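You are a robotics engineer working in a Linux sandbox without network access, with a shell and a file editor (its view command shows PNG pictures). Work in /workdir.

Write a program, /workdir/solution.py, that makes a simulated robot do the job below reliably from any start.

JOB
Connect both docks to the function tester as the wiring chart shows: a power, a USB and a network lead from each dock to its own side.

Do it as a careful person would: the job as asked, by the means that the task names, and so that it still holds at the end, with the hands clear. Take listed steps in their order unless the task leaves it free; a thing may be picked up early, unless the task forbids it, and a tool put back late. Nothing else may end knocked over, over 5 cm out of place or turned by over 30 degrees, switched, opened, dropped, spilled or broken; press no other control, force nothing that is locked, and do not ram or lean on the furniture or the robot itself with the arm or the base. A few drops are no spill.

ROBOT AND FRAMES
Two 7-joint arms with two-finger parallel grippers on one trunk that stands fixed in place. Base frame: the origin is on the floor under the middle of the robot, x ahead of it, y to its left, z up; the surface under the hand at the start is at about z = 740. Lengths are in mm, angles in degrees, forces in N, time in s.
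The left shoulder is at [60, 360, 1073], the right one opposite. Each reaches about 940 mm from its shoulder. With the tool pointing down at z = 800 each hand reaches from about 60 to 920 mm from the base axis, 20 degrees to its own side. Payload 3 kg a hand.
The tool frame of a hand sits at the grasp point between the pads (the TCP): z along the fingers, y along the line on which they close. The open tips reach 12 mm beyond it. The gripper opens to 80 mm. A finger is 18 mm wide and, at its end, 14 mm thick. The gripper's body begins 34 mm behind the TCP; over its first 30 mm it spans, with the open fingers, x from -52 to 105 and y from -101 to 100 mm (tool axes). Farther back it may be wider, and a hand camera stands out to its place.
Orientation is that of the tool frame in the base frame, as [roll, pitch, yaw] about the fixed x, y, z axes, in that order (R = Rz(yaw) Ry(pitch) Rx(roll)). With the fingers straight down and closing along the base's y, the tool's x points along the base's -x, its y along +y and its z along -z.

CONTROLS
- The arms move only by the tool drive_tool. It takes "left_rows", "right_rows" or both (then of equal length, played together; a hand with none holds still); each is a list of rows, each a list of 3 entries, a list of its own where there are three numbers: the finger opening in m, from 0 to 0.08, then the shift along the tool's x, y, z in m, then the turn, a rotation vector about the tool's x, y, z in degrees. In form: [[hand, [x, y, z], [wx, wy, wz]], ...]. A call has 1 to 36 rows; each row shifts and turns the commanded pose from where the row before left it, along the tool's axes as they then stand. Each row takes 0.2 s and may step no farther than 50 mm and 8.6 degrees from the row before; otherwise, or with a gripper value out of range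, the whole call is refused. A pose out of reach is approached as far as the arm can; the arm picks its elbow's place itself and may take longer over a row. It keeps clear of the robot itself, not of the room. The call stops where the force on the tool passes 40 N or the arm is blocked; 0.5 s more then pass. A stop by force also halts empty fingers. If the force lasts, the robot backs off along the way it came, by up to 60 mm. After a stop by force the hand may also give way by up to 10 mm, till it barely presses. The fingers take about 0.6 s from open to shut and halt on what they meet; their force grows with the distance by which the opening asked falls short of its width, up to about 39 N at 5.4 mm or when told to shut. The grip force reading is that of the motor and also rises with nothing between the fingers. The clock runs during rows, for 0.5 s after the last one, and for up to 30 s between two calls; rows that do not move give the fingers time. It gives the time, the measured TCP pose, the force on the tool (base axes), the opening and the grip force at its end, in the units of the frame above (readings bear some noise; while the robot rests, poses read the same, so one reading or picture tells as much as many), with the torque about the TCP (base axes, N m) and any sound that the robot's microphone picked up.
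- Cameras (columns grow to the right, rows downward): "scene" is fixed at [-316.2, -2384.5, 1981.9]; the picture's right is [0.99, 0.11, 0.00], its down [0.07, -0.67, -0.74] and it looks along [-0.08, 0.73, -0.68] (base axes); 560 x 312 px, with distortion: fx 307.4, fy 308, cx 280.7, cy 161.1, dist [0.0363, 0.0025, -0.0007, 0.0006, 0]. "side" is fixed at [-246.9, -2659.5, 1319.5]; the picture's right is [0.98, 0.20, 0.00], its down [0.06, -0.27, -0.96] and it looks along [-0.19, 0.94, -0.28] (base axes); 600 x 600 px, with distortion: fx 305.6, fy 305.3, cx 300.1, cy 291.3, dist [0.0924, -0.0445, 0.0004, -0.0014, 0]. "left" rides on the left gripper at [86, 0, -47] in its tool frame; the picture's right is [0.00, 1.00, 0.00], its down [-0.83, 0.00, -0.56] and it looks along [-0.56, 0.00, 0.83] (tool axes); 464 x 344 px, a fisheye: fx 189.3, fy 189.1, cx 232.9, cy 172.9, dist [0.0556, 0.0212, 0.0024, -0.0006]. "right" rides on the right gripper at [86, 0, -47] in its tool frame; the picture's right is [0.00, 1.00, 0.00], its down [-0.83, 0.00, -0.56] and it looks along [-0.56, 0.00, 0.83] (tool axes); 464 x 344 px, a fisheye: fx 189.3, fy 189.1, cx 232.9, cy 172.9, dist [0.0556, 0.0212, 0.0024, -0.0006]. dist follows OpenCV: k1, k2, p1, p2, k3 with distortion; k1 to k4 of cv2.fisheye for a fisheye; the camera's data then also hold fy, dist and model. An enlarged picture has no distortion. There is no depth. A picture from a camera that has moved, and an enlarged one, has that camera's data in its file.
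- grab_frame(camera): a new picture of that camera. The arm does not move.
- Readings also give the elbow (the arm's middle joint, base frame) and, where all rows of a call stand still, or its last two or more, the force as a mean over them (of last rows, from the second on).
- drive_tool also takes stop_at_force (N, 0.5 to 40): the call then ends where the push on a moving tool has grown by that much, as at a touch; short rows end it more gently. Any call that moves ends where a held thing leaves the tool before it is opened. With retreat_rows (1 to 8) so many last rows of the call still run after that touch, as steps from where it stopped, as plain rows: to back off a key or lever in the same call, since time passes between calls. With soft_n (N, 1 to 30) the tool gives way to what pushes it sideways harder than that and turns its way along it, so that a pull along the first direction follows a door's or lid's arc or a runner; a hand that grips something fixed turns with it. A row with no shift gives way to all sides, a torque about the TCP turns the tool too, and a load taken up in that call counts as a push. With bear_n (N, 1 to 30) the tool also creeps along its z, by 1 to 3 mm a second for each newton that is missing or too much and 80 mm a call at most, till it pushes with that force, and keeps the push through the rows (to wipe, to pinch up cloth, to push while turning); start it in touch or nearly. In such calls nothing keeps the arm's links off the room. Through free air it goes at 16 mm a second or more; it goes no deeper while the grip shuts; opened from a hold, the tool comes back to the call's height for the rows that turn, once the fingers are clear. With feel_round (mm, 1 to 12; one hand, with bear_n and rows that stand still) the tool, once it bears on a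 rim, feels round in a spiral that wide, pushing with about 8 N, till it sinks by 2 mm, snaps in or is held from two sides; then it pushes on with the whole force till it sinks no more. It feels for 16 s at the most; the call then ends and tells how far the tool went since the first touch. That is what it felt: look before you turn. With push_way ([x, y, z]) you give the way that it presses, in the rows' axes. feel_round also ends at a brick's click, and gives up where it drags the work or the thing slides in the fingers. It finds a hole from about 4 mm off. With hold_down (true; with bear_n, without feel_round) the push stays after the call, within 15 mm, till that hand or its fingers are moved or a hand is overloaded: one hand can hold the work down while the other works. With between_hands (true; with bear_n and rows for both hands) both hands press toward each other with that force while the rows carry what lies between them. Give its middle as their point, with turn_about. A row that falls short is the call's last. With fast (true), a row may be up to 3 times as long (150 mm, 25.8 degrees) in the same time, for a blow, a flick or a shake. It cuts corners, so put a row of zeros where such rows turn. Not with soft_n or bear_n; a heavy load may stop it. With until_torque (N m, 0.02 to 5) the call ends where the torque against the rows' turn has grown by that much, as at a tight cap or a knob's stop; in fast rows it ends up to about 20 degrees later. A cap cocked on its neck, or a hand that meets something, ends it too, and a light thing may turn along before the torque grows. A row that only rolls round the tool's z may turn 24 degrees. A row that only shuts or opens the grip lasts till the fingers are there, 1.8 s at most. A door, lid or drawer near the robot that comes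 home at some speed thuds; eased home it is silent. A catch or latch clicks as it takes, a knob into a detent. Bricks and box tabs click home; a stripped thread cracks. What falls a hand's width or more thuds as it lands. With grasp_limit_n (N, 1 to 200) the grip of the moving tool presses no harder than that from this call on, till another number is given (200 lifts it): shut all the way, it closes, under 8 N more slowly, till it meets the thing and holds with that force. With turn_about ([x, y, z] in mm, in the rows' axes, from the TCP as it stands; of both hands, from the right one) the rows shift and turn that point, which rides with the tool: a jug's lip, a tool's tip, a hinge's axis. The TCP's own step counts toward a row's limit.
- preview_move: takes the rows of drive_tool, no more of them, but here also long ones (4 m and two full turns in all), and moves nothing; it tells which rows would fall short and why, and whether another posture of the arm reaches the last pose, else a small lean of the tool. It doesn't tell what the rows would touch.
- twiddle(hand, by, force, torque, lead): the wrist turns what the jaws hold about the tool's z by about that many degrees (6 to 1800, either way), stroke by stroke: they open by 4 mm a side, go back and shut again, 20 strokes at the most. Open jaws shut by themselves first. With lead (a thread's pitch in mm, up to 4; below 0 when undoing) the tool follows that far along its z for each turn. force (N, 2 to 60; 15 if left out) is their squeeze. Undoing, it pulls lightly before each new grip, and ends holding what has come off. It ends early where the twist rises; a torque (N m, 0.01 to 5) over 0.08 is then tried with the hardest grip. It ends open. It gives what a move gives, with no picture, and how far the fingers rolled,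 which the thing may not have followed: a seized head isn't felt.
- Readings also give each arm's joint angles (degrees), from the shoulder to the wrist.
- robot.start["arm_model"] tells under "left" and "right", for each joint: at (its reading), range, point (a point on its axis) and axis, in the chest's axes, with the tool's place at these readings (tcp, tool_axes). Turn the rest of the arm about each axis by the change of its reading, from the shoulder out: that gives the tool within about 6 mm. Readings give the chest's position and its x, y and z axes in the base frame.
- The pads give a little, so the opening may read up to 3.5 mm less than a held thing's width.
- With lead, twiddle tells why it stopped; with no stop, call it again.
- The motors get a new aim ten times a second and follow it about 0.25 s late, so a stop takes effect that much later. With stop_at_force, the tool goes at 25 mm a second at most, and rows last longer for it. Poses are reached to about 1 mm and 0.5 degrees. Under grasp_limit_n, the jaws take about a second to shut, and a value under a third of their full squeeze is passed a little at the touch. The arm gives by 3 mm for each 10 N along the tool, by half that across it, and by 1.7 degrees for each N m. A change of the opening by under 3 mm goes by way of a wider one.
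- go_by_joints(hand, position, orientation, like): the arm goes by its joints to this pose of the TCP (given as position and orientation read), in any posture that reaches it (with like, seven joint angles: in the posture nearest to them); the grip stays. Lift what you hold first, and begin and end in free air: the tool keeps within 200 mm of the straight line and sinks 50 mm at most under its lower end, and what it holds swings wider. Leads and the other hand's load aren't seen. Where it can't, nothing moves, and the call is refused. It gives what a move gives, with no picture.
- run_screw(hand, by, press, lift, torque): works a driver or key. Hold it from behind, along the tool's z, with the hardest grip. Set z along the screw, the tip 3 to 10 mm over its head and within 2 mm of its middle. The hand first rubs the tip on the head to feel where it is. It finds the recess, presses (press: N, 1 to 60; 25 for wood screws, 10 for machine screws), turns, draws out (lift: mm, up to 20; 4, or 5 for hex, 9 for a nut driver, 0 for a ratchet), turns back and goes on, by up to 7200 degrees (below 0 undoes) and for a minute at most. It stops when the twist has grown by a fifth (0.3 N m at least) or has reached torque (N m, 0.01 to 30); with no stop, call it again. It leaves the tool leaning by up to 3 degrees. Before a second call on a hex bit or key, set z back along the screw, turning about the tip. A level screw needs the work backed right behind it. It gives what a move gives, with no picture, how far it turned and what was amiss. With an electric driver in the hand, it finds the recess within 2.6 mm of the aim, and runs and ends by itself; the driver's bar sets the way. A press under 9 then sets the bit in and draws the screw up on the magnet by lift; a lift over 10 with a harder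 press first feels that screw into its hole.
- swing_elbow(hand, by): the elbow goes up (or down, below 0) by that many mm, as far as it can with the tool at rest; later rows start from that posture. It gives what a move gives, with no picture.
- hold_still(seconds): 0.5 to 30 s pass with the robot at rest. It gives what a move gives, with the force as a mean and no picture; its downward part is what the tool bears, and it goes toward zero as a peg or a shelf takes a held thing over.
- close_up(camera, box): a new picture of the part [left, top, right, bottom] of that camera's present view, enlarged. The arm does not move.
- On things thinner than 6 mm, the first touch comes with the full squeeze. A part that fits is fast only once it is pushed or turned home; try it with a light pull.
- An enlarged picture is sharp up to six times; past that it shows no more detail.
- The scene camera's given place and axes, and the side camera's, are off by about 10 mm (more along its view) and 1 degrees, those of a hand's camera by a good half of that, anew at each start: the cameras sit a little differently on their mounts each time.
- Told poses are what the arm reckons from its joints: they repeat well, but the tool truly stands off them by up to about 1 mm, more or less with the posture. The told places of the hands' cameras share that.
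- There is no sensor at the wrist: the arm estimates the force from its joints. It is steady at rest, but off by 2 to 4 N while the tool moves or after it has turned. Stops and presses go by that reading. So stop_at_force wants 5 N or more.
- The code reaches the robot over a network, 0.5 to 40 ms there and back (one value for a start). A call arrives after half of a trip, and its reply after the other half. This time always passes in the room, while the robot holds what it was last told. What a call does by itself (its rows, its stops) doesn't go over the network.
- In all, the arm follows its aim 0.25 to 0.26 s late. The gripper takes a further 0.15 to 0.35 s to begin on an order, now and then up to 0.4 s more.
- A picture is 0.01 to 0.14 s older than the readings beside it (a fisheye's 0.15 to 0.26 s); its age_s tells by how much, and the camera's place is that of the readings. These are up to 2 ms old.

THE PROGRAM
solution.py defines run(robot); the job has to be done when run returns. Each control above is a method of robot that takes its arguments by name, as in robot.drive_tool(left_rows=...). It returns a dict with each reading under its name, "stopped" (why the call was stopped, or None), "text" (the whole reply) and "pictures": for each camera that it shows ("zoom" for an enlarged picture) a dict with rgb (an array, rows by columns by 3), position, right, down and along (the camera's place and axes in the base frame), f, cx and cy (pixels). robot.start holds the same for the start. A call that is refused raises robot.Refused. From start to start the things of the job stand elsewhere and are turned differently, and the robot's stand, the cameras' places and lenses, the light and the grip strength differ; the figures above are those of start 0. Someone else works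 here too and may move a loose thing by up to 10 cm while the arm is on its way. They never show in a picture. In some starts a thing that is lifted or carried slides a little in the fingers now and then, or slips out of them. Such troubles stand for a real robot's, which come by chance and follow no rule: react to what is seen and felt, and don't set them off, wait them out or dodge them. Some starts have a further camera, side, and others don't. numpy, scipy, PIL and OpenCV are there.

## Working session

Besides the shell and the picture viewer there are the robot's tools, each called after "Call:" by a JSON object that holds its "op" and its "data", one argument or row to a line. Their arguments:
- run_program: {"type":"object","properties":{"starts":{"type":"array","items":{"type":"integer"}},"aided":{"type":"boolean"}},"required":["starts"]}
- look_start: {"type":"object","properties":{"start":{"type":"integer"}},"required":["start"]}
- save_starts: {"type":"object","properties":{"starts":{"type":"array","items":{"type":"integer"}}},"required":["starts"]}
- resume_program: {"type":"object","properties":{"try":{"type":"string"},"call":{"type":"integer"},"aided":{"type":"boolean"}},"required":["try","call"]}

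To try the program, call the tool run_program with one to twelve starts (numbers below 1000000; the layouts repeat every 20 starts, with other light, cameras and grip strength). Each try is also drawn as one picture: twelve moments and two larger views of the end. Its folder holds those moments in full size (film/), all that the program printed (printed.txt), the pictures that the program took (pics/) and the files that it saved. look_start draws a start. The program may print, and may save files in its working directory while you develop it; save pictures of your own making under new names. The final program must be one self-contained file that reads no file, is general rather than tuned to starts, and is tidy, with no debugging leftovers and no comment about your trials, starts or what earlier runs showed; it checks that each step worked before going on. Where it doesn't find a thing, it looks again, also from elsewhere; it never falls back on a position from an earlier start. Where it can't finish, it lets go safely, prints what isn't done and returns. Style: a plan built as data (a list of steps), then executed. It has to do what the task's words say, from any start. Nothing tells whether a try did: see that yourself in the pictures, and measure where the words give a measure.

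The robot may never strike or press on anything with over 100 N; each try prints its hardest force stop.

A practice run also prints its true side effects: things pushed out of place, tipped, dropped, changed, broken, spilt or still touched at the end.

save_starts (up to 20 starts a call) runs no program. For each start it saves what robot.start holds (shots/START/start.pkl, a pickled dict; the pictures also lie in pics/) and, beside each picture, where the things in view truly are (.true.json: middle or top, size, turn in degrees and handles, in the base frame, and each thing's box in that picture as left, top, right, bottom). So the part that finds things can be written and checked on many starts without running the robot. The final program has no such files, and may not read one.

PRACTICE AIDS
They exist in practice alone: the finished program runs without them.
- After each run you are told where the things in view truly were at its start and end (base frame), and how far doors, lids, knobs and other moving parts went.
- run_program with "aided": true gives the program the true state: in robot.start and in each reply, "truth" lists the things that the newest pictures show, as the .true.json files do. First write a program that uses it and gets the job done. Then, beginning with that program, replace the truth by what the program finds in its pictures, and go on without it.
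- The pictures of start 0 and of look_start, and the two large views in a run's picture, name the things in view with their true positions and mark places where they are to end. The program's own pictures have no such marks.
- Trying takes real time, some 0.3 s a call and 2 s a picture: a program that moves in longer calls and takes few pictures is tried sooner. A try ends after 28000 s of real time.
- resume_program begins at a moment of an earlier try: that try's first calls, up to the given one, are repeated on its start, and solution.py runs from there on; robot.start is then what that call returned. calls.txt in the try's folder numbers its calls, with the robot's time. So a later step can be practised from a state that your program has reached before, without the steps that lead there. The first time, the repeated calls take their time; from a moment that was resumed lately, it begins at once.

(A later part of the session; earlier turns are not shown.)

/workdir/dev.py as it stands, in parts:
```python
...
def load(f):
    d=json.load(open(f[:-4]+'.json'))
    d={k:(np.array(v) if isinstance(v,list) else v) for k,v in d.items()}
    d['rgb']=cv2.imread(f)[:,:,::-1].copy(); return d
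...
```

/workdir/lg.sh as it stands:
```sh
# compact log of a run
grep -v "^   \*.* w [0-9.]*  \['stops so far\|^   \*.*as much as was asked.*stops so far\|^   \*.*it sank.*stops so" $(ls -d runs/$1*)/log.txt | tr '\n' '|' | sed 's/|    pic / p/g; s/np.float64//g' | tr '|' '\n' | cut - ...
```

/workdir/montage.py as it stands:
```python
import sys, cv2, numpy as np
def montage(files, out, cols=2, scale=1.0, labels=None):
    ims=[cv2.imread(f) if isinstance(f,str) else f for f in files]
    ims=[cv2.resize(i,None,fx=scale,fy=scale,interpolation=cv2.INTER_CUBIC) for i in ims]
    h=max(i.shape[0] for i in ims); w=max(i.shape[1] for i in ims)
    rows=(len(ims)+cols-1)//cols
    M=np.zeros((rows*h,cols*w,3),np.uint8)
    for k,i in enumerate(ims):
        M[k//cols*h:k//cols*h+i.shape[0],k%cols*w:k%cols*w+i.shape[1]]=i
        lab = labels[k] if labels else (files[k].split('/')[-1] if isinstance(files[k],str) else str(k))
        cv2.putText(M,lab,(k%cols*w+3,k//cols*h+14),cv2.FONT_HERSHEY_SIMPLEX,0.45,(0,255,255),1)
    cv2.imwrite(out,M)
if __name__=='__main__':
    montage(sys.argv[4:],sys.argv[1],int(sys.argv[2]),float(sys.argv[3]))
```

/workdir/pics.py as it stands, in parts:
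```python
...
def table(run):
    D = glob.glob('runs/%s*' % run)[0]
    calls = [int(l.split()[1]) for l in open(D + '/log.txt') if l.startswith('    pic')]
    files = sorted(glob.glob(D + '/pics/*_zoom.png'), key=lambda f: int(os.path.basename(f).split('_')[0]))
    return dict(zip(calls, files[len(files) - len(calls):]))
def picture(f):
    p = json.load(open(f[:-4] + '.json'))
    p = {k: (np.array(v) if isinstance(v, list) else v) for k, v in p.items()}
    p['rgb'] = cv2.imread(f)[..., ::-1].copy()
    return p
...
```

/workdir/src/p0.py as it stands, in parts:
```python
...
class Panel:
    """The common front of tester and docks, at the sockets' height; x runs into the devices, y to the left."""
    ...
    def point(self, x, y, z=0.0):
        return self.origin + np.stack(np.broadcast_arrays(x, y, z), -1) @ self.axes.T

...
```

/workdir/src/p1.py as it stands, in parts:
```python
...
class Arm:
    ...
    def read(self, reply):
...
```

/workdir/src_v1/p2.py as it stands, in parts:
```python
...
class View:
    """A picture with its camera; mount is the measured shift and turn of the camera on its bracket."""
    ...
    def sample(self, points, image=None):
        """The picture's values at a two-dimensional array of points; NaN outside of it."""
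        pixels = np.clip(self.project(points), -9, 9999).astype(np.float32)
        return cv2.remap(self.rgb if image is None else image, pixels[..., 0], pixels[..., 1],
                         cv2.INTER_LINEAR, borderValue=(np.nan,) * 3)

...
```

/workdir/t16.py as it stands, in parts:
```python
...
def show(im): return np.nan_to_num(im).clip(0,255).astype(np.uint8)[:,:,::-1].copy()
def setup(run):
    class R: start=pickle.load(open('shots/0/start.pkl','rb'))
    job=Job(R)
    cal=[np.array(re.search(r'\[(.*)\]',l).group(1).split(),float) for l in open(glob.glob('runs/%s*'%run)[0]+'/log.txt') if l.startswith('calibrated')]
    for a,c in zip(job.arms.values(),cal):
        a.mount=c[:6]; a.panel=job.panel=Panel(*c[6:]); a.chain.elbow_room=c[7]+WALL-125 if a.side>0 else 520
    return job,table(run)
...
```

View /workdir/v/a1.png

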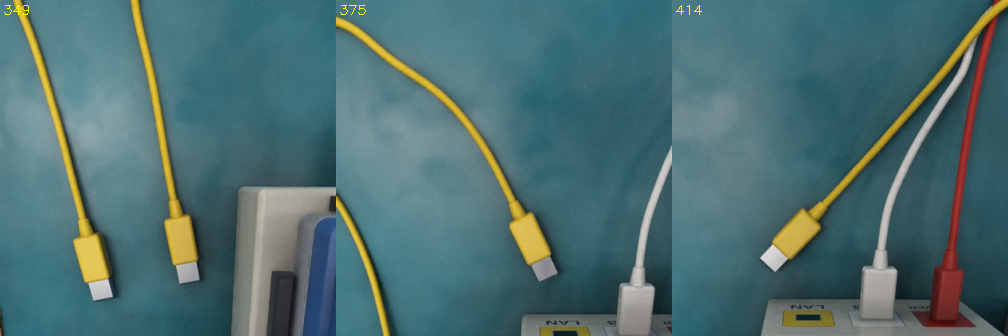

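View /workdir/v/a2.png

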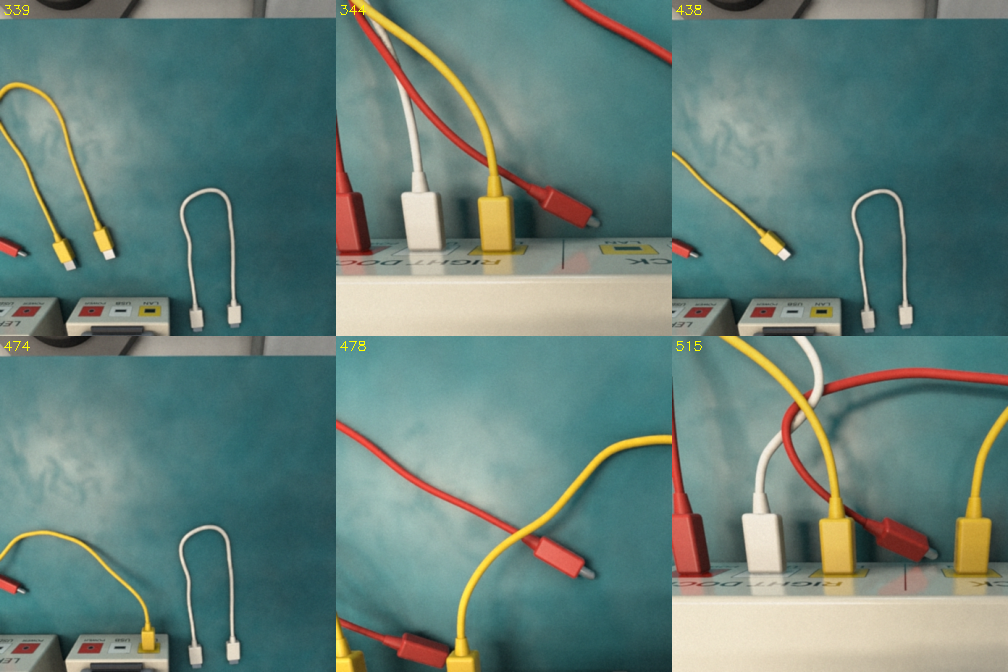

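```bash
cd /workdir && sh lg.sh 018_start6 130 | grep -v "held:\|push:\|feel:" | sed -n '4,10p;44,120p'; cat ds.py; ls; ls runs | tr '\n' ' ' | cut -c1-1500
```

```text
stock right power lead (-120,-142 30° 1.40) (-91,-185 30° 1.40)
stock left power lead (-44,23 0° 1.40) (-44,74 0° 1.40)
stock right USB lead (-123,46 0° 1.40) (-122,-6 0° 1.40)
stock left USB lead (-51,268 0° 1.36) (-54,319 0° 1.36)
stock right network lead (-101,-241 -30° 1.40) (-133,-284 -24° 1.40)
stock left network lead (-95,120 -36° 1.40) (-66,162 -36° 1.40)
order ['right power lead', 'right USB lead', 'right network lead', 'left network lead', 'left power lead', 'left USB lead'] 4.23 p
== left network lead [32.0, 256.0] (-95,121 -36° 1.40) (-66,163 -36° 1.40) p425
!! 425 connect left network lead: the left power lead cannot be gripped safely p429 p433
== left network lead [32.0, 256.0] (-95,121 -36° 1.40) (-65,164 -36° 1.40) p437
  move left USB lead (-53,321 2° 0.96) by 17.0 at 4.0
  grasp: cost 0.0 open 29 yaw 2 z 0.7 width 16.2
  lay down at [-60. 360.] 2 p457 p461
== left network lead [32.0, 256.0] (-95,121 -36° 1.40) (-65,163 -36° 1.40) p465
  move left USB lead (-51,270 -3° 0.94) by 17.0 at 4.0
  grasp: cost 0.0 open 29 yaw -3 z 0.6 width 16.3
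  lay down at [-60. 300.] -3 p484 p488
== left network lead [32.0, 256.0] (-95,121 -36° 1.40) (-65,163 -36° 1.40) p492
 plug (-67,164 -35° 0.99) -> 256.0 0.0
  grasp: cost 0.0 open 27 yaw -35 z -0.7 width 14.5 p505 p507 p509
  bear: [1.5 0.2 0.1] True [-16.5  -0.8   3.9] p522 p526
== left network lead [32.0] (-94,120 -48° 1.39) p530
 plug (-95,122 -44° 0.99) -> 32.0 0.0
  grasp: cost 0.0 open 27 yaw -44 z -1.0 width 14.5 p545 p547 p549
  bear: [ 0.7  0.1 -0.3] True [-16.4   4.6   1.4] p562 p566
== left power lead [104.0, 184.0] (-30,12 66° 1.39) (-49,56 54° 1.32) p571
 plug (-49,57 55° 0.98) -> 184.0 None
  move left power lead (-49,57 55° 0.98) by 4.0 at 83.0
  grasp: cost 3.4 open 16 yaw 53 z 0.2 width 2.8
  lay down at [-120.   40.] 20 p594 p598
== left power lead [104.0, 184.0] (-27,11 66° 1.38) (-167,28 60° 1.40) p603
 plug (-167,28 60° 0.99) -> 184.0 0.0
  grasp: cost 0.0 open 24 yaw 60 z -0.6 width 11.4 p619 p621 p623
  bear: [0.5 0.3 0.4] True [-18.9  -0.6   3.3] p637 p641 p645 p649 p653
== left power lead [104.0] (-19,-45 42° 1.06) p656
 plug (-15,-39 46° 0.98) -> 104.0 None
  move left power lead (-15,-39 46° 0.98) by 4.0 at 76.0
  grasp: cost 6.1 open 24 yaw -54 z -0.2 width 0.0
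!! 664 connect left power lead: the fingers shut to 0.0 mm instead of 4 mm
   * 670 l [ 419.5   65.7 1004.7] F [0.4 1.1 0.4] w 8.0 stopped (left hand): the held thing left the tool; the commanded pose is n
!! 670 connect left power lead: the left arm met something on its way
   * 671 l [ 418.    69.9 1007.5] F [ 0.5  1.3 -0.5] w 8.0  ['heard: thud'] p673 p677
== left power lead [104.0] (-74,100 -24° 1.32) p681
 plug (-76,100 -26° 0.91) -> 104.0 1.3
  grasp: cost 1.3 open 16 yaw -26 z 14.0 width 1.6
!! 689 connect left power lead: the fingers shut to 1.6 mm instead of 12 mm p697 p701
== left power lead [104.0] (-75,99 -24° 1.32) p705
 plug (-77,99 -25° 0.90) -> 104.0 2.0
  grasp: cost 2.0 open 19 yaw -17 z 5.6 width 10.9 p718 p720 p722
  bear: [-1.  -0.3  1.4] True [-16.9   0.8   4.3] p735 p739
== left USB lead [68.0, 220.0] (-59,300 0° 1.37) (-59,360 12° 1.37) p743
 plug (-61,299 -1° 0.96) -> 68.0 0.0
  grasp: cost 0.0 open 29 yaw -1 z -0.4 width 16.3 p756 p758 p760
  bear: [ 0.6  0.1 -0.2] True [-17.9   1.8   5. ] p774 p778
== left USB lead [220.0] (-68,328 66° 1.35) p782
 plug (-68,327 67° 0.99) -> 220.0 None
  move left USB lead (-68,327 67° 0.99) by 17.0 at 4.0
  grasp: cost 1.8 open 33 yaw 79 z 1.1 width 16.0
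  lay down at [-120.  220.] 20 p802 p806
== left USB lead [220.0] (-116,223 54° 1.38) p809
 plug (-116,224 56° 0.99) -> 220.0 0.8
  grasp: cost 0.8 open 29 yaw 56 z 2.9 width 15.9 p825 p827 p829
  bear: [-0.3  0.3 -1. ] True [-15.8   1.6   1.3] p842 p846
inspect {32.0: (-0.5), 104.0: (-0.25), 68.0: (-0.5), 256.0: (-0.75), 184.0: None, 220.0: (-0.75)} p863 p867
== left power lead [184.0] (-95,77 156° 1.39) p871
 plug (-95,76 150° 0.98) -> 184.0 None
  move left power lead (-95,76 150° 0.98) by 12.0 at 4.0
  grasp: cost 6.0 open 28 yaw -18 z 1.4 width 11.6
  lay down at [-150.   70.] 82
   * 886 l [380.1  77.6 839.3] F [ 1.5  3.  -4.9] w 20.1  ['heard: pop']
   * 889 l [388.5  74.1 920.6] F [ 1.1 -0.2 -2. ] w 19.5  ['heard: pop, thud'] p894 p898
== left power lead [184.0] (-123,51 150° 1.35) p902
 plug (-122,50 148° 0.98) -> 184.0 None
  move left power lead (-122,50 148° 0.98) by 12.0 at 4.0
  grasp: cost 2.7 open 24 yaw -32 z 0.3 width 11.4
  lay down at [-150.   70.] 68 p924 p928
== left power lead [184.0] (-140,59 132° 1.33) p932
 plug (-140,58 130° 0.98) -> 184.0 1.7
  grasp: cost 1.7 open 33 yaw 106 z -1.1 width 11.5 p951 p953 p955
  bear: [0.2 0.4 1.4] True [-17.7  -0.9   2.9]
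!! 962 inspect left: not every plug was seen in its seat p968 p972
inspect {32.0: (-0.75), 104.0: (4.0), 68.0: None, 256.0: (-0.75), 184.0: (-0.5), 220.0: None} p1012 p1016
== left USB lead [220.0, 68.0] (-47,178 24° 1.40) (-79,100 66° 1.40) p1020
 plug (-49,178 28° 0.99) -> 220.0 None p1023
import pickle,glob,time
for f in ('p0','p1','p2','p3'):
    try: exec(open(f'src/{f}.py').read())
    except FileNotFoundError: pass
from montage import montage
np.set_printoptions(precision=2, suppress=True, linewidth=200)
def note(*a): print(*a)
DS={int(f.split('start')[1].split('/')[0]):pickle.load(open(f,'rb')) for f in sorted(glob.glob('runs/01[12]_*/data.pkl'))}
def show(im): return np.nan_to_num(im).clip(0,255).astype(np.uint8)[:,:,::-1].copy()
__pycache__
base.py
build.sh
cal.py
dev.py
ds.py
e1.py
e2.py
e3.py
e4.py
e5.py
e6.py
e7.py
gj.py
kin.py
last.sh
lay.py
lg.sh
montage.py
pan.json
pics
pics.py
runs
shots
solution.py
src
src_v1
start0
t1.py
t10.py
t11.py
t12.py
t13.py
t14.py
t15.py
t16.py
t2.py
t3.py
t4.py
t5.py
t6.py
t7.py
t8.py
t9.py
v
vis.py
002_start1 003_start0 004_start0 005_start0 006_start0 007_start0 007_start17 007_start19 008_start17 009_start0 010_start0 011_start0 012_start1 012_start10 012_start2 012_start3 012_start4 012_start5 012_start6 012_start7 012_start8 012_start9 013_start10 014_start9 015_start3 016_start10 017_start10 017_start11 017_start14 017_start3 017_start4 017_start5 018_start0 018_start1 018_start14 018_start15 018_start16 018_start18 018_start2 018_start6 
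```

```bash
cd /workdir && cat lay.py | head -40; cat src/p2.py; cat t14.py; ls shots | tr '\n' ' '
```

```text
import json,glob,numpy as np,cv2,pickle
def layout(s):
    out={}
    for f in glob.glob('shots/%d/pics/*.true.json'%s):
        d=json.load(open(f)); d=d if isinstance(d,list) else d['things']
        for t in d: out[(t['name'],tuple(t['centre']))]=t
    return list(out.values())
if __name__=='__main__':
    for s in range(20):
        L=layout(s); print(s,[(t['name'],t['centre'][:2]) for t in L if 'plug' not in t['name'] and 'lead' not in t['name']][:3], sum('plug' in t['name'] for t in L))

# ---------------------------------------------------------------- pictures

class View:
    """A picture with its camera; mount is the measured shift and turn of the camera on its bracket."""

    def __init__(self, picture, mount):
        self.picture = picture
        self.rgb = picture["rgb"].astype(np.float32)
        self.remount(mount)

    def remount(self, mount):
        axes = np.stack([self.picture[name] for name in ("right", "down", "along")], 1)
        self.origin = self.picture["position"] + axes @ mount[:3]
        self.axes = axes @ cv2.Rodrigues(np.radians(mount[3:]))[0]

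    def project(self, points):
        seen, lens = (np.asarray(points, float) - self.origin) @ self.axes, self.picture
        if lens.get("model") == "fisheye":
            radius = np.hypot(seen[..., 0], seen[..., 1]) + 1e-9
            angle = np.arctan2(radius, seen[..., 2])
            bent = angle * (1 + sum(k * angle ** (2 * n + 2) for n, k in enumerate(lens["dist"])))
            scale = np.where(angle < 1.15, bent, 9.0) / radius
        else:
            scale = 1 / np.maximum(seen[..., 2], 1e-3)
        return np.stack([lens["cx"] + lens["f"] * seen[..., 0] * scale,
                         lens["cy"] + lens.get("fy", lens["f"]) * seen[..., 1] * scale], -1)

    def sample(self, points, image=None):
        """The picture's values at a two-dimensional array of points; NaN outside of it."""
        pixels = np.clip(self.project(points), -9, 9999).astype(np.float32)
        return cv2.remap(self.rgb if image is None else image, pixels[..., 0], pixels[..., 1],
                         cv2.INTER_LINEAR, borderValue=(np.nan,) * 3)

    def pixel_size(self, point):
        return np.linalg.norm(point - self.origin) / self.picture["f"]


def locate_panel(view):
    """A rough place of the panel, from the pattern of its red and yellow socket labels."""
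    red, green, blue = np.moveaxis(cv2.GaussianBlur(view.rgb, (0, 0), 1.0), -1, 0)
    total = red + green + blue + 30
    labels = {"power": np.clip((red - np.maximum(green, blue)) / total, 0, 0.2),
              "network": np.clip((np.minimum(red, green) - blue) / total, 0, 0.2)}
    x, y = np.meshgrid(np.arange(450, 880, 3.0), np.arange(-250, 250, 3.0))
    grid = np.stack([x, y, np.full_like(x, BENCH_Z + SOCKET_HEIGHT)], -1)
    best, panel = 1.8, None
    for yaw in range(-12, 13):
        score = sum(np.nan_to_num(view.sample(grid + heading(yaw + 90) * (side * offset + rim), tint))
                    for name, tint in labels.items() for offset in KINDS[name].sockets
                    for side in (1, -1) for rim in (-8, 8))
        if score.max() > best:
            best, panel = score.max(), Panel(*grid.reshape(-1, 3)[score.argmax()], yaw)
    if panel is None:
        raise Trouble("the sockets are not in view")
    return panel


def locate_hole(view, panel, offset, kind, reach):
    """The middle of an empty socket within reach of where the panel puts it, or None."""
    cell = 0.25

    def grid(margin):
        return np.meshgrid(np.arange(-11.5 - margin, 11.51 + margin, cell), np.arange(-10 - margin, 10.01 + margin, cell))

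    y, z = grid(0)
    wide, high = kind.hole
    outside = np.hypot(y, z) - wide if wide == high else np.maximum(abs(y) - wide, abs(z) - high)
    pattern = np.clip(0.5 + outside / 0.8, 0, 1).astype(np.float32)
    y, z = grid(reach)
    patch = view.sample(panel.point(0.0, offset + y, z))[..., 0]
    if np.isnan(patch).mean() > 0.3:
        return None
    score = cv2.matchTemplate(np.nan_to_num(patch, nan=float(np.nanmean(patch))), pattern, cv2.TM_CCOEFF_NORMED)
    row, column = np.unravel_index(score.argmax(), score.shape)
    if score.max() < 0.75 or not (0 < row < len(score) - 1 and 0 < column < len(score) - 1):
        return None

    def peak(index, before, at, after):
        return (index + 0.5 * (before - after) / (before - 2 * at + after)) * cell - reach

    return panel.point(0.0, offset + peak(column, *score[row, column - 1:column + 2]),
                       peak(row, *score[row - 1:row + 2, column]))


def calibrate(views, panel, side):
    """Fits the camera's mount and the panel's place to the sockets of one side, seen from many ways."""
    sockets = [(side * offset, kind) for kind in KINDS.values() for offset in kind.sockets]
    fit = np.concatenate([np.zeros(6), panel.origin, [panel.yaw]])

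    def apply(values):
        for view in views:
            view.remount(values[:6])
        return Panel(*values[6:])

    for reach in (11, 4, 2):
        panel = apply(fit)
        holes = [(view, offset, locate_hole(view, panel, offset, kind, reach))
                 for view in views for offset, kind in sockets]
        seen = [(view, offset, view.project(hole)) for view, offset, hole in holes if hole is not None]
        if len(seen) < 3 * len(sockets):
            raise Trouble("too few sockets were seen")

        def misfit(values):
            trial = apply(values)
            errors = [(view.project(trial.point(0.0, offset)) - pixel) * view.pixel_size(trial.origin)
                      for view, offset, pixel in seen]
            return np.concatenate(errors + [values[:3] / 50, values[3:6] / 5])

        result = least_squares(misfit, fit, loss="soft_l1", f_scale=0.3)
        fit = result.x
    note("calibrated", len(seen), fit, round(np.std(result.fun[:-6]), 2))
    if np.median(abs(result.fun)) > 0.5:
        raise Trouble("the sockets do not fit the panel's layout")
    return fit[:6], Panel(*fit[6:])

import json,time
for f in ('p0','p1','p2','p3','p4'): exec(open(f'src/{f}.py').read())
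np.set_printoptions(precision=2, suppress=True, linewidth=200)
def note(*a): pass
from lay import layout
from pics import table, picture
def brief(panel, plugs): return ' '.join('(%.0f,%.0f %.0f°)' % (*panel.local(p.middle)[:2], wrapped(p.yaw)) for p in plugs)
T=table('016')
ML=np.array([-3.54,5.8,-4.89,-0.32,-0.03,0.41]); PL=Panel(629.21,9.65,774.85,-0.02)
MR=np.array([3.72,5.18,9.09,0.47,0.77,-0.28]); PR=Panel(628.8,10.01,776.39,0.01)
calls=[int(l.split()[1]) for l,n in zip(open('runs/016_start10/log.txt'),list(open('runs/016_start10/log.txt'))[1:]) if n.startswith('inspect')]
for c in calls[:6]+calls[12:18]:
    pic=picture(T[c]); y=pic['position'][1]-10; M,P=(ML,PL) if y>0 else (MR,PR)
    print(c,{np.sign(y)*s: seating_gap(View(pic,M),P,k,np.sign(y)*s) for k in KINDS.values() for s in k.sockets if abs(s-abs(y))<48}.values())
PAN={int(k):v for k,v in json.load(open('pan.json')).items()}
import pickle
for s in range(20):
    class R: start=pickle.load(open('shots/%d/start.pkl'%s,'rb'))
    def note_reply(*a): pass
    job=Job(R); job.panel=P=Panel(*PAN[s],775.6,0)
    for a in job.arms.values(): a.panel=P; a.chain.elbow_room=P.origin[1]+WALL-125 if a.side>0 else 520
    for t in layout(s):
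        k=KINDS[{'usb':'USB'}.get(t['name'].split()[0],t['name'].split()[0])]
        if 'plug' in t['name']: job.sightings.append(Plug(k,np.array(t['centre']),t['yaw']+90,1.4))
        elif k.name=='network' and t['centre'][1]-P.origin[1]<-50:
            job.sightings+=[Plug(k,np.array([t['centre'][0]+95,t['centre'][1]+d,747]),0,1.4) for d in (-26,26)]
    job.share_out(); t0=time.time(); job.choose_order()
    out=[]
    for n,l in enumerate(job.leads):
        c=max([(a.covers(P,p),a.kind.name[0]) for a in job.leads[:n] for p in l.plugs],default=(-99,''))
        out.append(l.kind.name[0]+('[%s%.0f]'%(c[1],c[0]) if c[0]>-8 else ''))
    print(s,' '.join(out),'%.1fs'%(time.time()-t0))
    for n,l in enumerate(job.leads):
        for o in job.leads[n+1:]:
            if job.lies_under(o,l):
                pl=job.ranked(o); sl=next(job.places_for(o,pl,pl),None)
                print('      ',o,brief(P,pl),'->',None if sl is None else P.local(sl)[:,:2].round().tolist())
                if sl is not None: o.plugs=[p._replace(middle=m,yaw=0) for p,m in zip(pl,sl)]
        l.plugs=[]; l.empty=[]
0 1 10 11 12 13 14 15 16 17 18 19 2 3 4 5 6 7 8 9 
```

```bash
cd /workdir && cat > t17.py <<'E'
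import json,pickle
for f in ('p0','p1','p2','p3'): exec(open(f'src/{f}.py').read())
from montage import montage
PAN={int(k):v for k,v in json.load(open('pan.json')).items()}
ims=[]
for s in range(20):
    st=pickle.load(open('shots/%d/start.pkl'%s,'rb')); P=Panel(*PAN[s],775.6,0)
    y,x=np.meshgrid(np.arange(420,-420,-1.),np.arange(60,-300,-1.))
    pts=P.point(x,y,-33)
    L,R=(View(st['pictures'][h],np.zeros(6)) for h in ('left','right'))
    a,b=L.sample(pts),R.sample(pts)
    im=np.where((y>-90)[...,None]&~np.isnan(a),a,b)
    ims.append(np.nan_to_num(im).clip(0,255).astype(np.uint8)[:,:,::-1].copy())
montage(ims[:10],'v/a1.png',2,0.7,[str(i) for i in range(10)])
montage(ims[10:],'v/a2.png',2,0.7,[str(i) for i in range(10,20)])
E
python3 t17.py; cat montage.py
```

```text
import sys, cv2, numpy as np
def montage(files, out, cols=2, scale=1.0, labels=None):
    ims=[cv2.imread(f) if isinstance(f,str) else f for f in files]
    ims=[cv2.resize(i,None,fx=scale,fy=scale,interpolation=cv2.INTER_CUBIC) for i in ims]
    h=max(i.shape[0] for i in ims); w=max(i.shape[1] for i in ims)
    rows=(len(ims)+cols-1)//cols
    M=np.zeros((rows*h,cols*w,3),np.uint8)
    for k,i in enumerate(ims):
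        M[k//cols*h:k//cols*h+i.shape[0],k%cols*w:k%cols*w+i.shape[1]]=i
        lab = labels[k] if labels else (files[k].split('/')[-1] if isinstance(files[k],str) else str(k))
        cv2.putText(M,lab,(k%cols*w+3,k//cols*h+14),cv2.FONT_HERSHEY_SIMPLEX,0.45,(0,255,255),1)
    cv2.imwrite(out,M)
if __name__=='__main__':
    montage(sys.argv[4:],sys.argv[1],int(sys.argv[2]),float(sys.argv[3]))
```

View /workdir/v/a1.png

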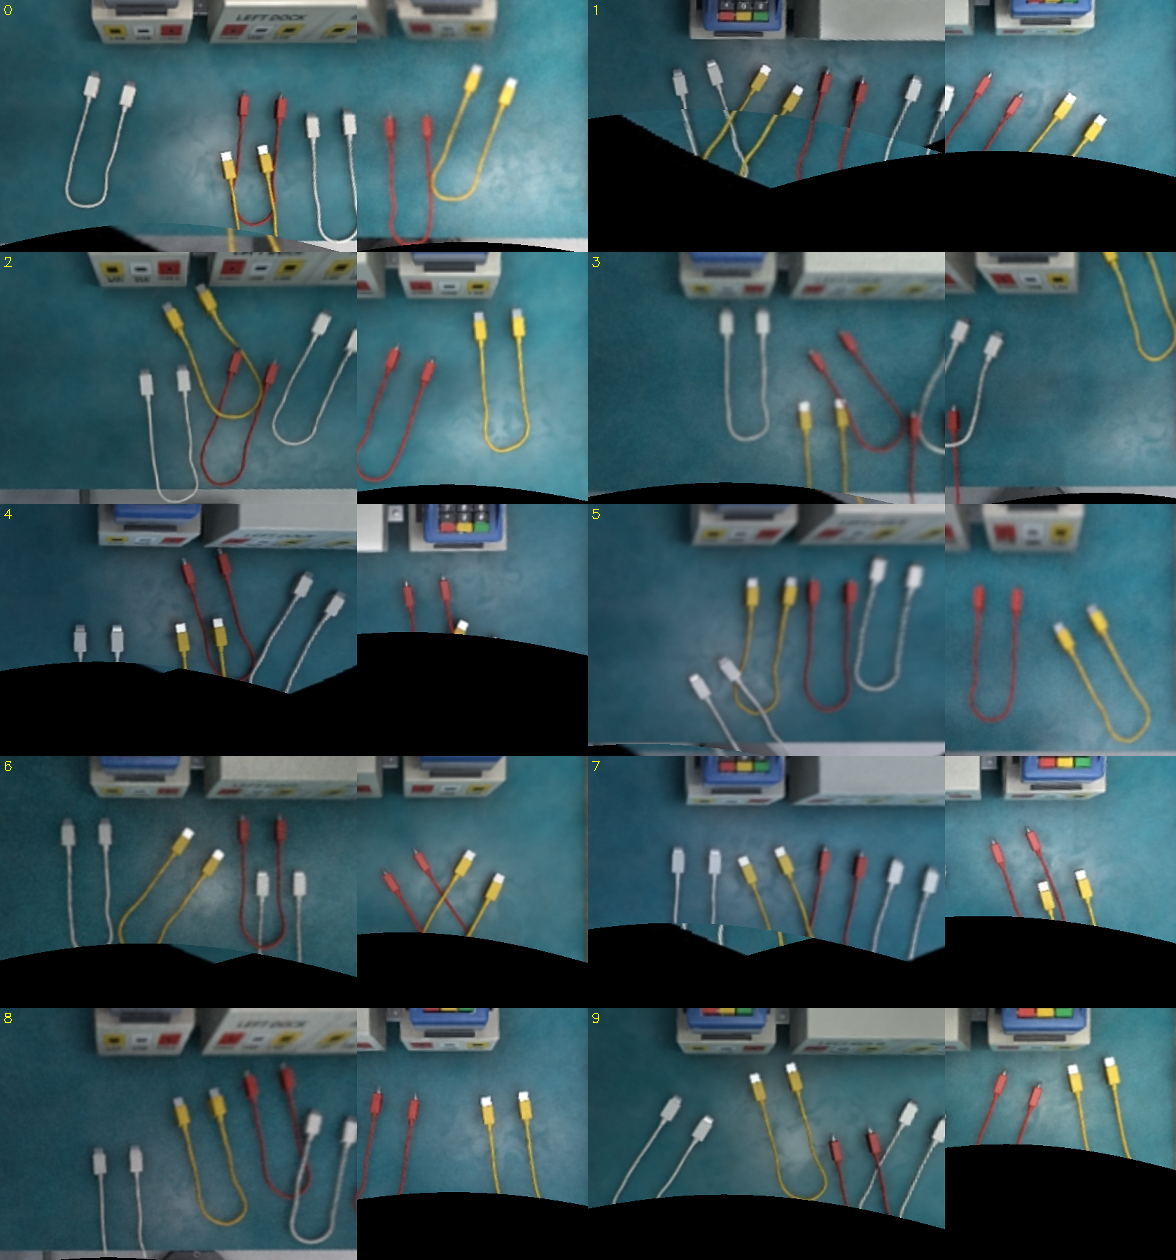

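View /workdir/v/a2.png

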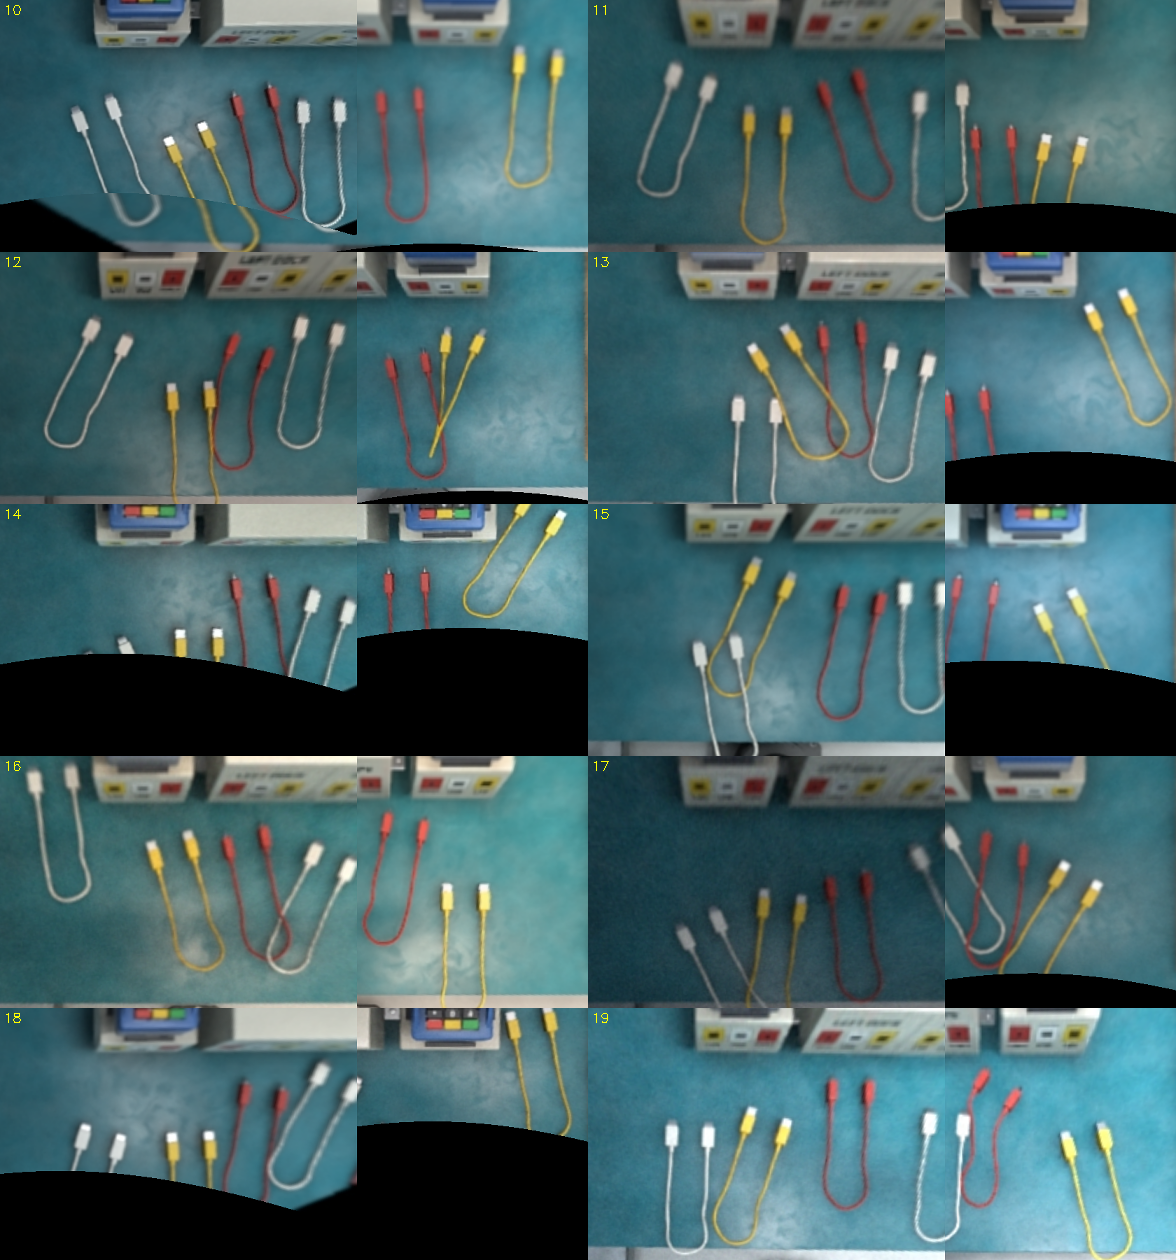

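```bash
cd /workdir && cat > t18.py <<'E'
from t16 import *
def stock_views(run):
    job,T=setup(run); L=open(glob.glob('runs/%s*'%run)[0]+'/log.txt').read().split('\n')
    out=[]
    for k,i in enumerate([i for i,l in enumerate(L) if l.startswith('calibrated')][-2:]):
        arm=list(job.arms.values())[k]
        for l in L[i+1:i+4]:
            if l.startswith('    pic'): out.append((arm,View(picture(T[int(l.split()[1])]),arm.mount)))
    return job,out
if __name__=='__main__':
    ims=[];labs=[]
    for run,x,y in (('018_start16',-180,20),('018_start6',-180,40),('018_start6',-200,-210),('017_start14',-200,10),('018_start1',-190,210),('017_start4',-200,40),('018_start2',-130,90),('018_start15',-200,230)):
        job,vs=stock_views(run)
        best=None
        for arm,v in vs:
            yy,xx=np.meshgrid(np.arange(y+65,y-65,-.45),np.arange(x+65,x-65,-.45))
            im=v.sample(arm.panel.point(xx,yy,-32)); c=np.isnan(im).mean()*10+np.linalg.norm(v.origin-arm.panel.point(x,y))/300
            if best is None or c<best[0]: best=c,im
        ims.append(show(best[1])); labs.append(run)
    montage(ims,'v/a.png',4,1,labs)
E
python3 t18.py
```

```text
(no output)
```

View /workdir/v/a.png

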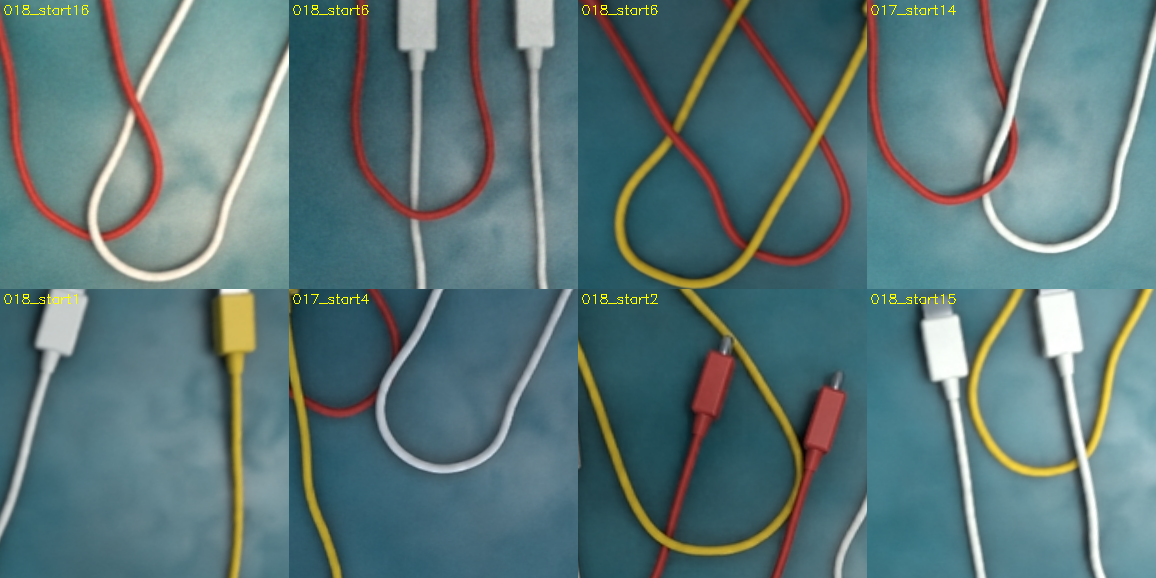

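```bash
cd /workdir && sed -i 's#runs/\$1\*#runs/$1#' lg.sh && sed -i "s#glob.glob('runs/%s\*' % run)\[0\]#glob.glob('runs/%s' % run)[0]#" pics.py && sed -i "s#glob.glob('runs/%s\*'%run)#glob.glob('runs/%s'%run)#" t16.py t18.py
for s in 0 1 2 6 14 15 16 18; do echo -n "$s: "; grep -o "width [0-9.]*" runs/018_start$s/log.txt | cut -c7- | tr '\n' ' '; echo; done
sh lg.sh 018_start14 140 | grep -B4 -A1 '^!!' | head -14; sh lg.sh 018_start15 160| grep -B6 -A4 '^!! 406'; sh lg.sh 018_start1 140| grep -v "held:\|push:\|feel:" | grep -B12 -A22 '^!! 490' | cut -c1-110; sh lg.sh 018_start2 160 | grep -A3 '^inspect' | cut -c1-150|tail -12
```

```text
0: 11.3 11.3 15.9 15.9 14.2 14.2 11.3 11.3 2.6 14.2 14.2 15.9 16.2 14.2 14.2 
1: 11.2 11.2 16.0 16.3 14.4 14.4 11.2 11.2 16.3 16.3 13.4 13.4 13.4 13.4 2.9 14.4 14.4 11.5 11.5 16.3 16.0 16.3 16.3 
2: 10.9 10.9 15.8 15.8 14.2 14.2 15.8 10.9 11.2 14.2 2.6 14.2 3.0 15.8 15.5 15.5 2.6 15.8 10.9 11.2 
6: 11.5 11.5 15.9 16.3 14.5 14.5 16.2 16.3 14.5 14.5 2.8 11.4 0.0 1.6 10.9 16.3 16.0 15.9 11.6 11.4 11.5 16.3 16.5 11.4 11.3 15.6 3.5 
14: 11.5 11.5 16.1 16.4 14.3 14.3 14.3 14.3 3.1 14.3 14.3 11.5 11.5 11.5 3.1 16.4 16.1 
15: 11.5 11.5 16.3 16.3 14.6 14.6 11.4 11.4 14.6 14.6 14.6 16.3 16.3 11.5 11.5 16.3 16.3 
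16: 10.8 11.2 16.0 15.6 14.0 14.0 14.0 14.0 11.2 1.2 2.0 2.4 16.0 16.0 16.0 16.0 0.0 
18: 11.0 11.2 16.0 16.0 11.2 11.0 2.3 14.2 11.0 11.0 14.2 14.2 11.0 11.0 16.0 16.0 16.0 
  feel: [-0.9 -0.7  0.1] True [ 0.6 -0.1 -0.2]
  bear: [ 0.4 -0.7 -0.2] True [-17.1   2.8   4.6] p644 p648
== left USB lead [68.0, 220.0] (-171,287 24° 1.39) (-146,236 24° 1.38) p651
 plug (-148,236 27° 0.98) -> 68.0 0.0
!! 658 connect left USB lead: a move was refused: it found no way there; nothing moved p666 p670
== left USB lead [68.0, 220.0] (-147,236 24° 1.38) (-171,287 24° 1.39) p673
 plug (-149,236 27° 0.98) -> 68.0 0.3
!! 680 connect left USB lead: a move was refused: it found no way there; nothing moved p688 p692
== left USB lead [68.0, 220.0] (-146,236 24° 1.38) (-170,286 24° 1.39) p695
--
  feel: [-0.3 -0.5 -0.2] True [0.8 1.5 0.7]
  bear: [ 1.2 -0.6 -0.4] True [-15.7   1.9   4.4] p803 p807
inspect {32.0: (-0.75), 104.0: (-1.0), 68.0: (-1.0), 256.0: (-0.75), 184.0: (-0.75), 220.0: (-1.0)} p816 p820
inspect {-104.0: (-1.0), -68.0: (-0.5), -32.0: (-0.75), -184.0: (-0.5), -220.0: (-0.5), -256.0: (-0.25)}
  grasp: cost 0.0 open 24 yaw -9 z 0.1 width 11.4
  lay down at [-120.   40.] -9 p390 p394
== left network lead [32.0, 256.0] (-69,141 -24° 1.40) (-49,189 -24° 1.40) p398
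 plug (-70,142 -23° 0.99) -> 32.0 0.0
  grasp: cost 0.0 open 27 yaw -23 z -0.4 width 14.6
   * 406 l [455.6 204.  793. ] F [-0.4 -0.2 -1. ] w 0.0 stopped in row 10 (left hand): the held thing left the tool; the commanded  
!! 406 connect left network lead: the lead is caught p413 p417
== left network lead [32.0, 256.0] (-68,141 -24° 1.40) (-49,189 -24° 1.40) p421
 plug (-69,142 -23° 0.99) -> 32.0 0.3
  grasp: cost 0.3 open 23 yaw -23 z -0.6 width 14.6 p432 p434 p436
  held: lift -0.6 (0.23) pitch 0.0 (0.05)
  lay down at [-120.   40.] -8 p416 p420
== left network lead [32.0, 256.0] (-88,136 -30° 1.40) (-60,182 -30° 1.40) p424
  move left USB lead (-67,295 12° 0.98) by 17.0 at 4.0
  grasp: cost 0.0 open 29 yaw 12 z 0.5 width 16.3
  lay down at [-70. 350.] 12 p445 p449
== left network lead [32.0, 256.0] (-99,144 -42° 1.40) (-60,182 -36° 1.40) p453
  move left USB lead (-52,244 21° 0.99) by 17.0 at 4.0
  grasp: cost 0.0 open 29 yaw 21 z 0.1 width 16.3
  lay down at [-70. 300.] 20 p473 p477
== left network lead [32.0, 256.0] (-108,135 -42° 1.40) (-72,171 -24° 1.40) p481
 plug (-108,134 -41° 0.98) -> 32.0 0.0
  grasp: cost 0.0 open 27 yaw -41 z -0.8 width 13.4
!! 490 connect left network lead: the fingers shut to 13.4 mm instead of 15 mm p499 p503
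== left network lead [32.0, 256.0] (-109,136 -42° 1.40) (-72,171 -24° 1.40) p507
 plug (-108,134 -42° 0.98) -> 32.0 0.3
  grasp: cost 0.3 open 23 yaw -42 z -0.6 width 13.4
!! 516 connect left network lead: the fingers shut to 13.4 mm instead of 15 mm p525 p529
== left network lead [32.0, 256.0] (-107,135 -42° 1.40) (-72,171 -24° 1.40) p533
 plug (-107,135 -42° 0.98) -> 32.0 None p536
 plug (-73,172 -24° 0.97) -> 256.0 0.0
  grasp: cost 0.0 open 27 yaw -24 z -0.6 width 13.4
!! 543 connect left network lead: the fingers shut to 13.4 mm instead of 15 mm p550 p554
== left network lead [32.0, 256.0] (-108,136 -42° 1.40) (-72,171 -24° 1.40) p558
 plug (-107,135 -42° 0.98) -> 32.0 None p561
 plug (-73,172 -24° 0.98) -> 256.0 0.3
  grasp: cost 0.3 open 23 yaw -24 z -0.7 width 13.4
!! 568 connect left network lead: the fingers shut to 13.4 mm instead of 15 mm p575 p579
== left network lead [32.0, 256.0] (-107,135 -42° 1.40) (-73,172 -24° 1.40) p583
 plug (-107,135 -42° 0.98) -> 32.0 None p586
 plug (-74,173 -23° 0.97) -> 256.0 None
  move left network lead (-107,135 -42° 0.98) by 4.0 at 42.0
  grasp: cost 2.4 open 16 yaw -46 z 0.4 width 2.9
  lay down at [-110.   90.] -20 p607 p611
== left network lead [32.0, 256.0] (-109,92 -18° 1.40) (-66,183 -6° 1.40) p615
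 plug (-67,183 -9° 0.99) -> 256.0 0.0
inspect {-104.0: (-1.0), -68.0: (-0.75), -32.0: (-0.75), -184.0: (-0.75), -220.0: (-0.75), -256.0: (-0.75)} p337 p341
== left network lead [32.0, 256.0] (-24,132 30° 1.39) (-49,178 30° 1.39) p345
  move left USB lead (-132,164 6° 0.97) by 17.0 at 4.0
  grasp: cost 0.7 open 29 yaw 6 z 1.8 width 15.8
--
inspect {32.0: (-0.75), 68.0: (-0.75), 104.0: (-0.75), 256.0: (1.25), 220.0: (-0.75), 184.0: (-1.0)}
!! 788 inspect left: not every plug was seen in its seat p795 p799
inspect {32.0: (-0.75), 68.0: (-0.75), 104.0: (-0.75), 256.0: (-1.0), 220.0: (-1.0), 184.0: (-1.0)} p811 p815
inspect {-104.0: (-0.5), -68.0: (-0.5), -32.0: (-0.5), -184.0: (-1.0), -220.0: (-0.75), -256.0: (-0.75)}
!! 819 All six leads are plugged in.
```

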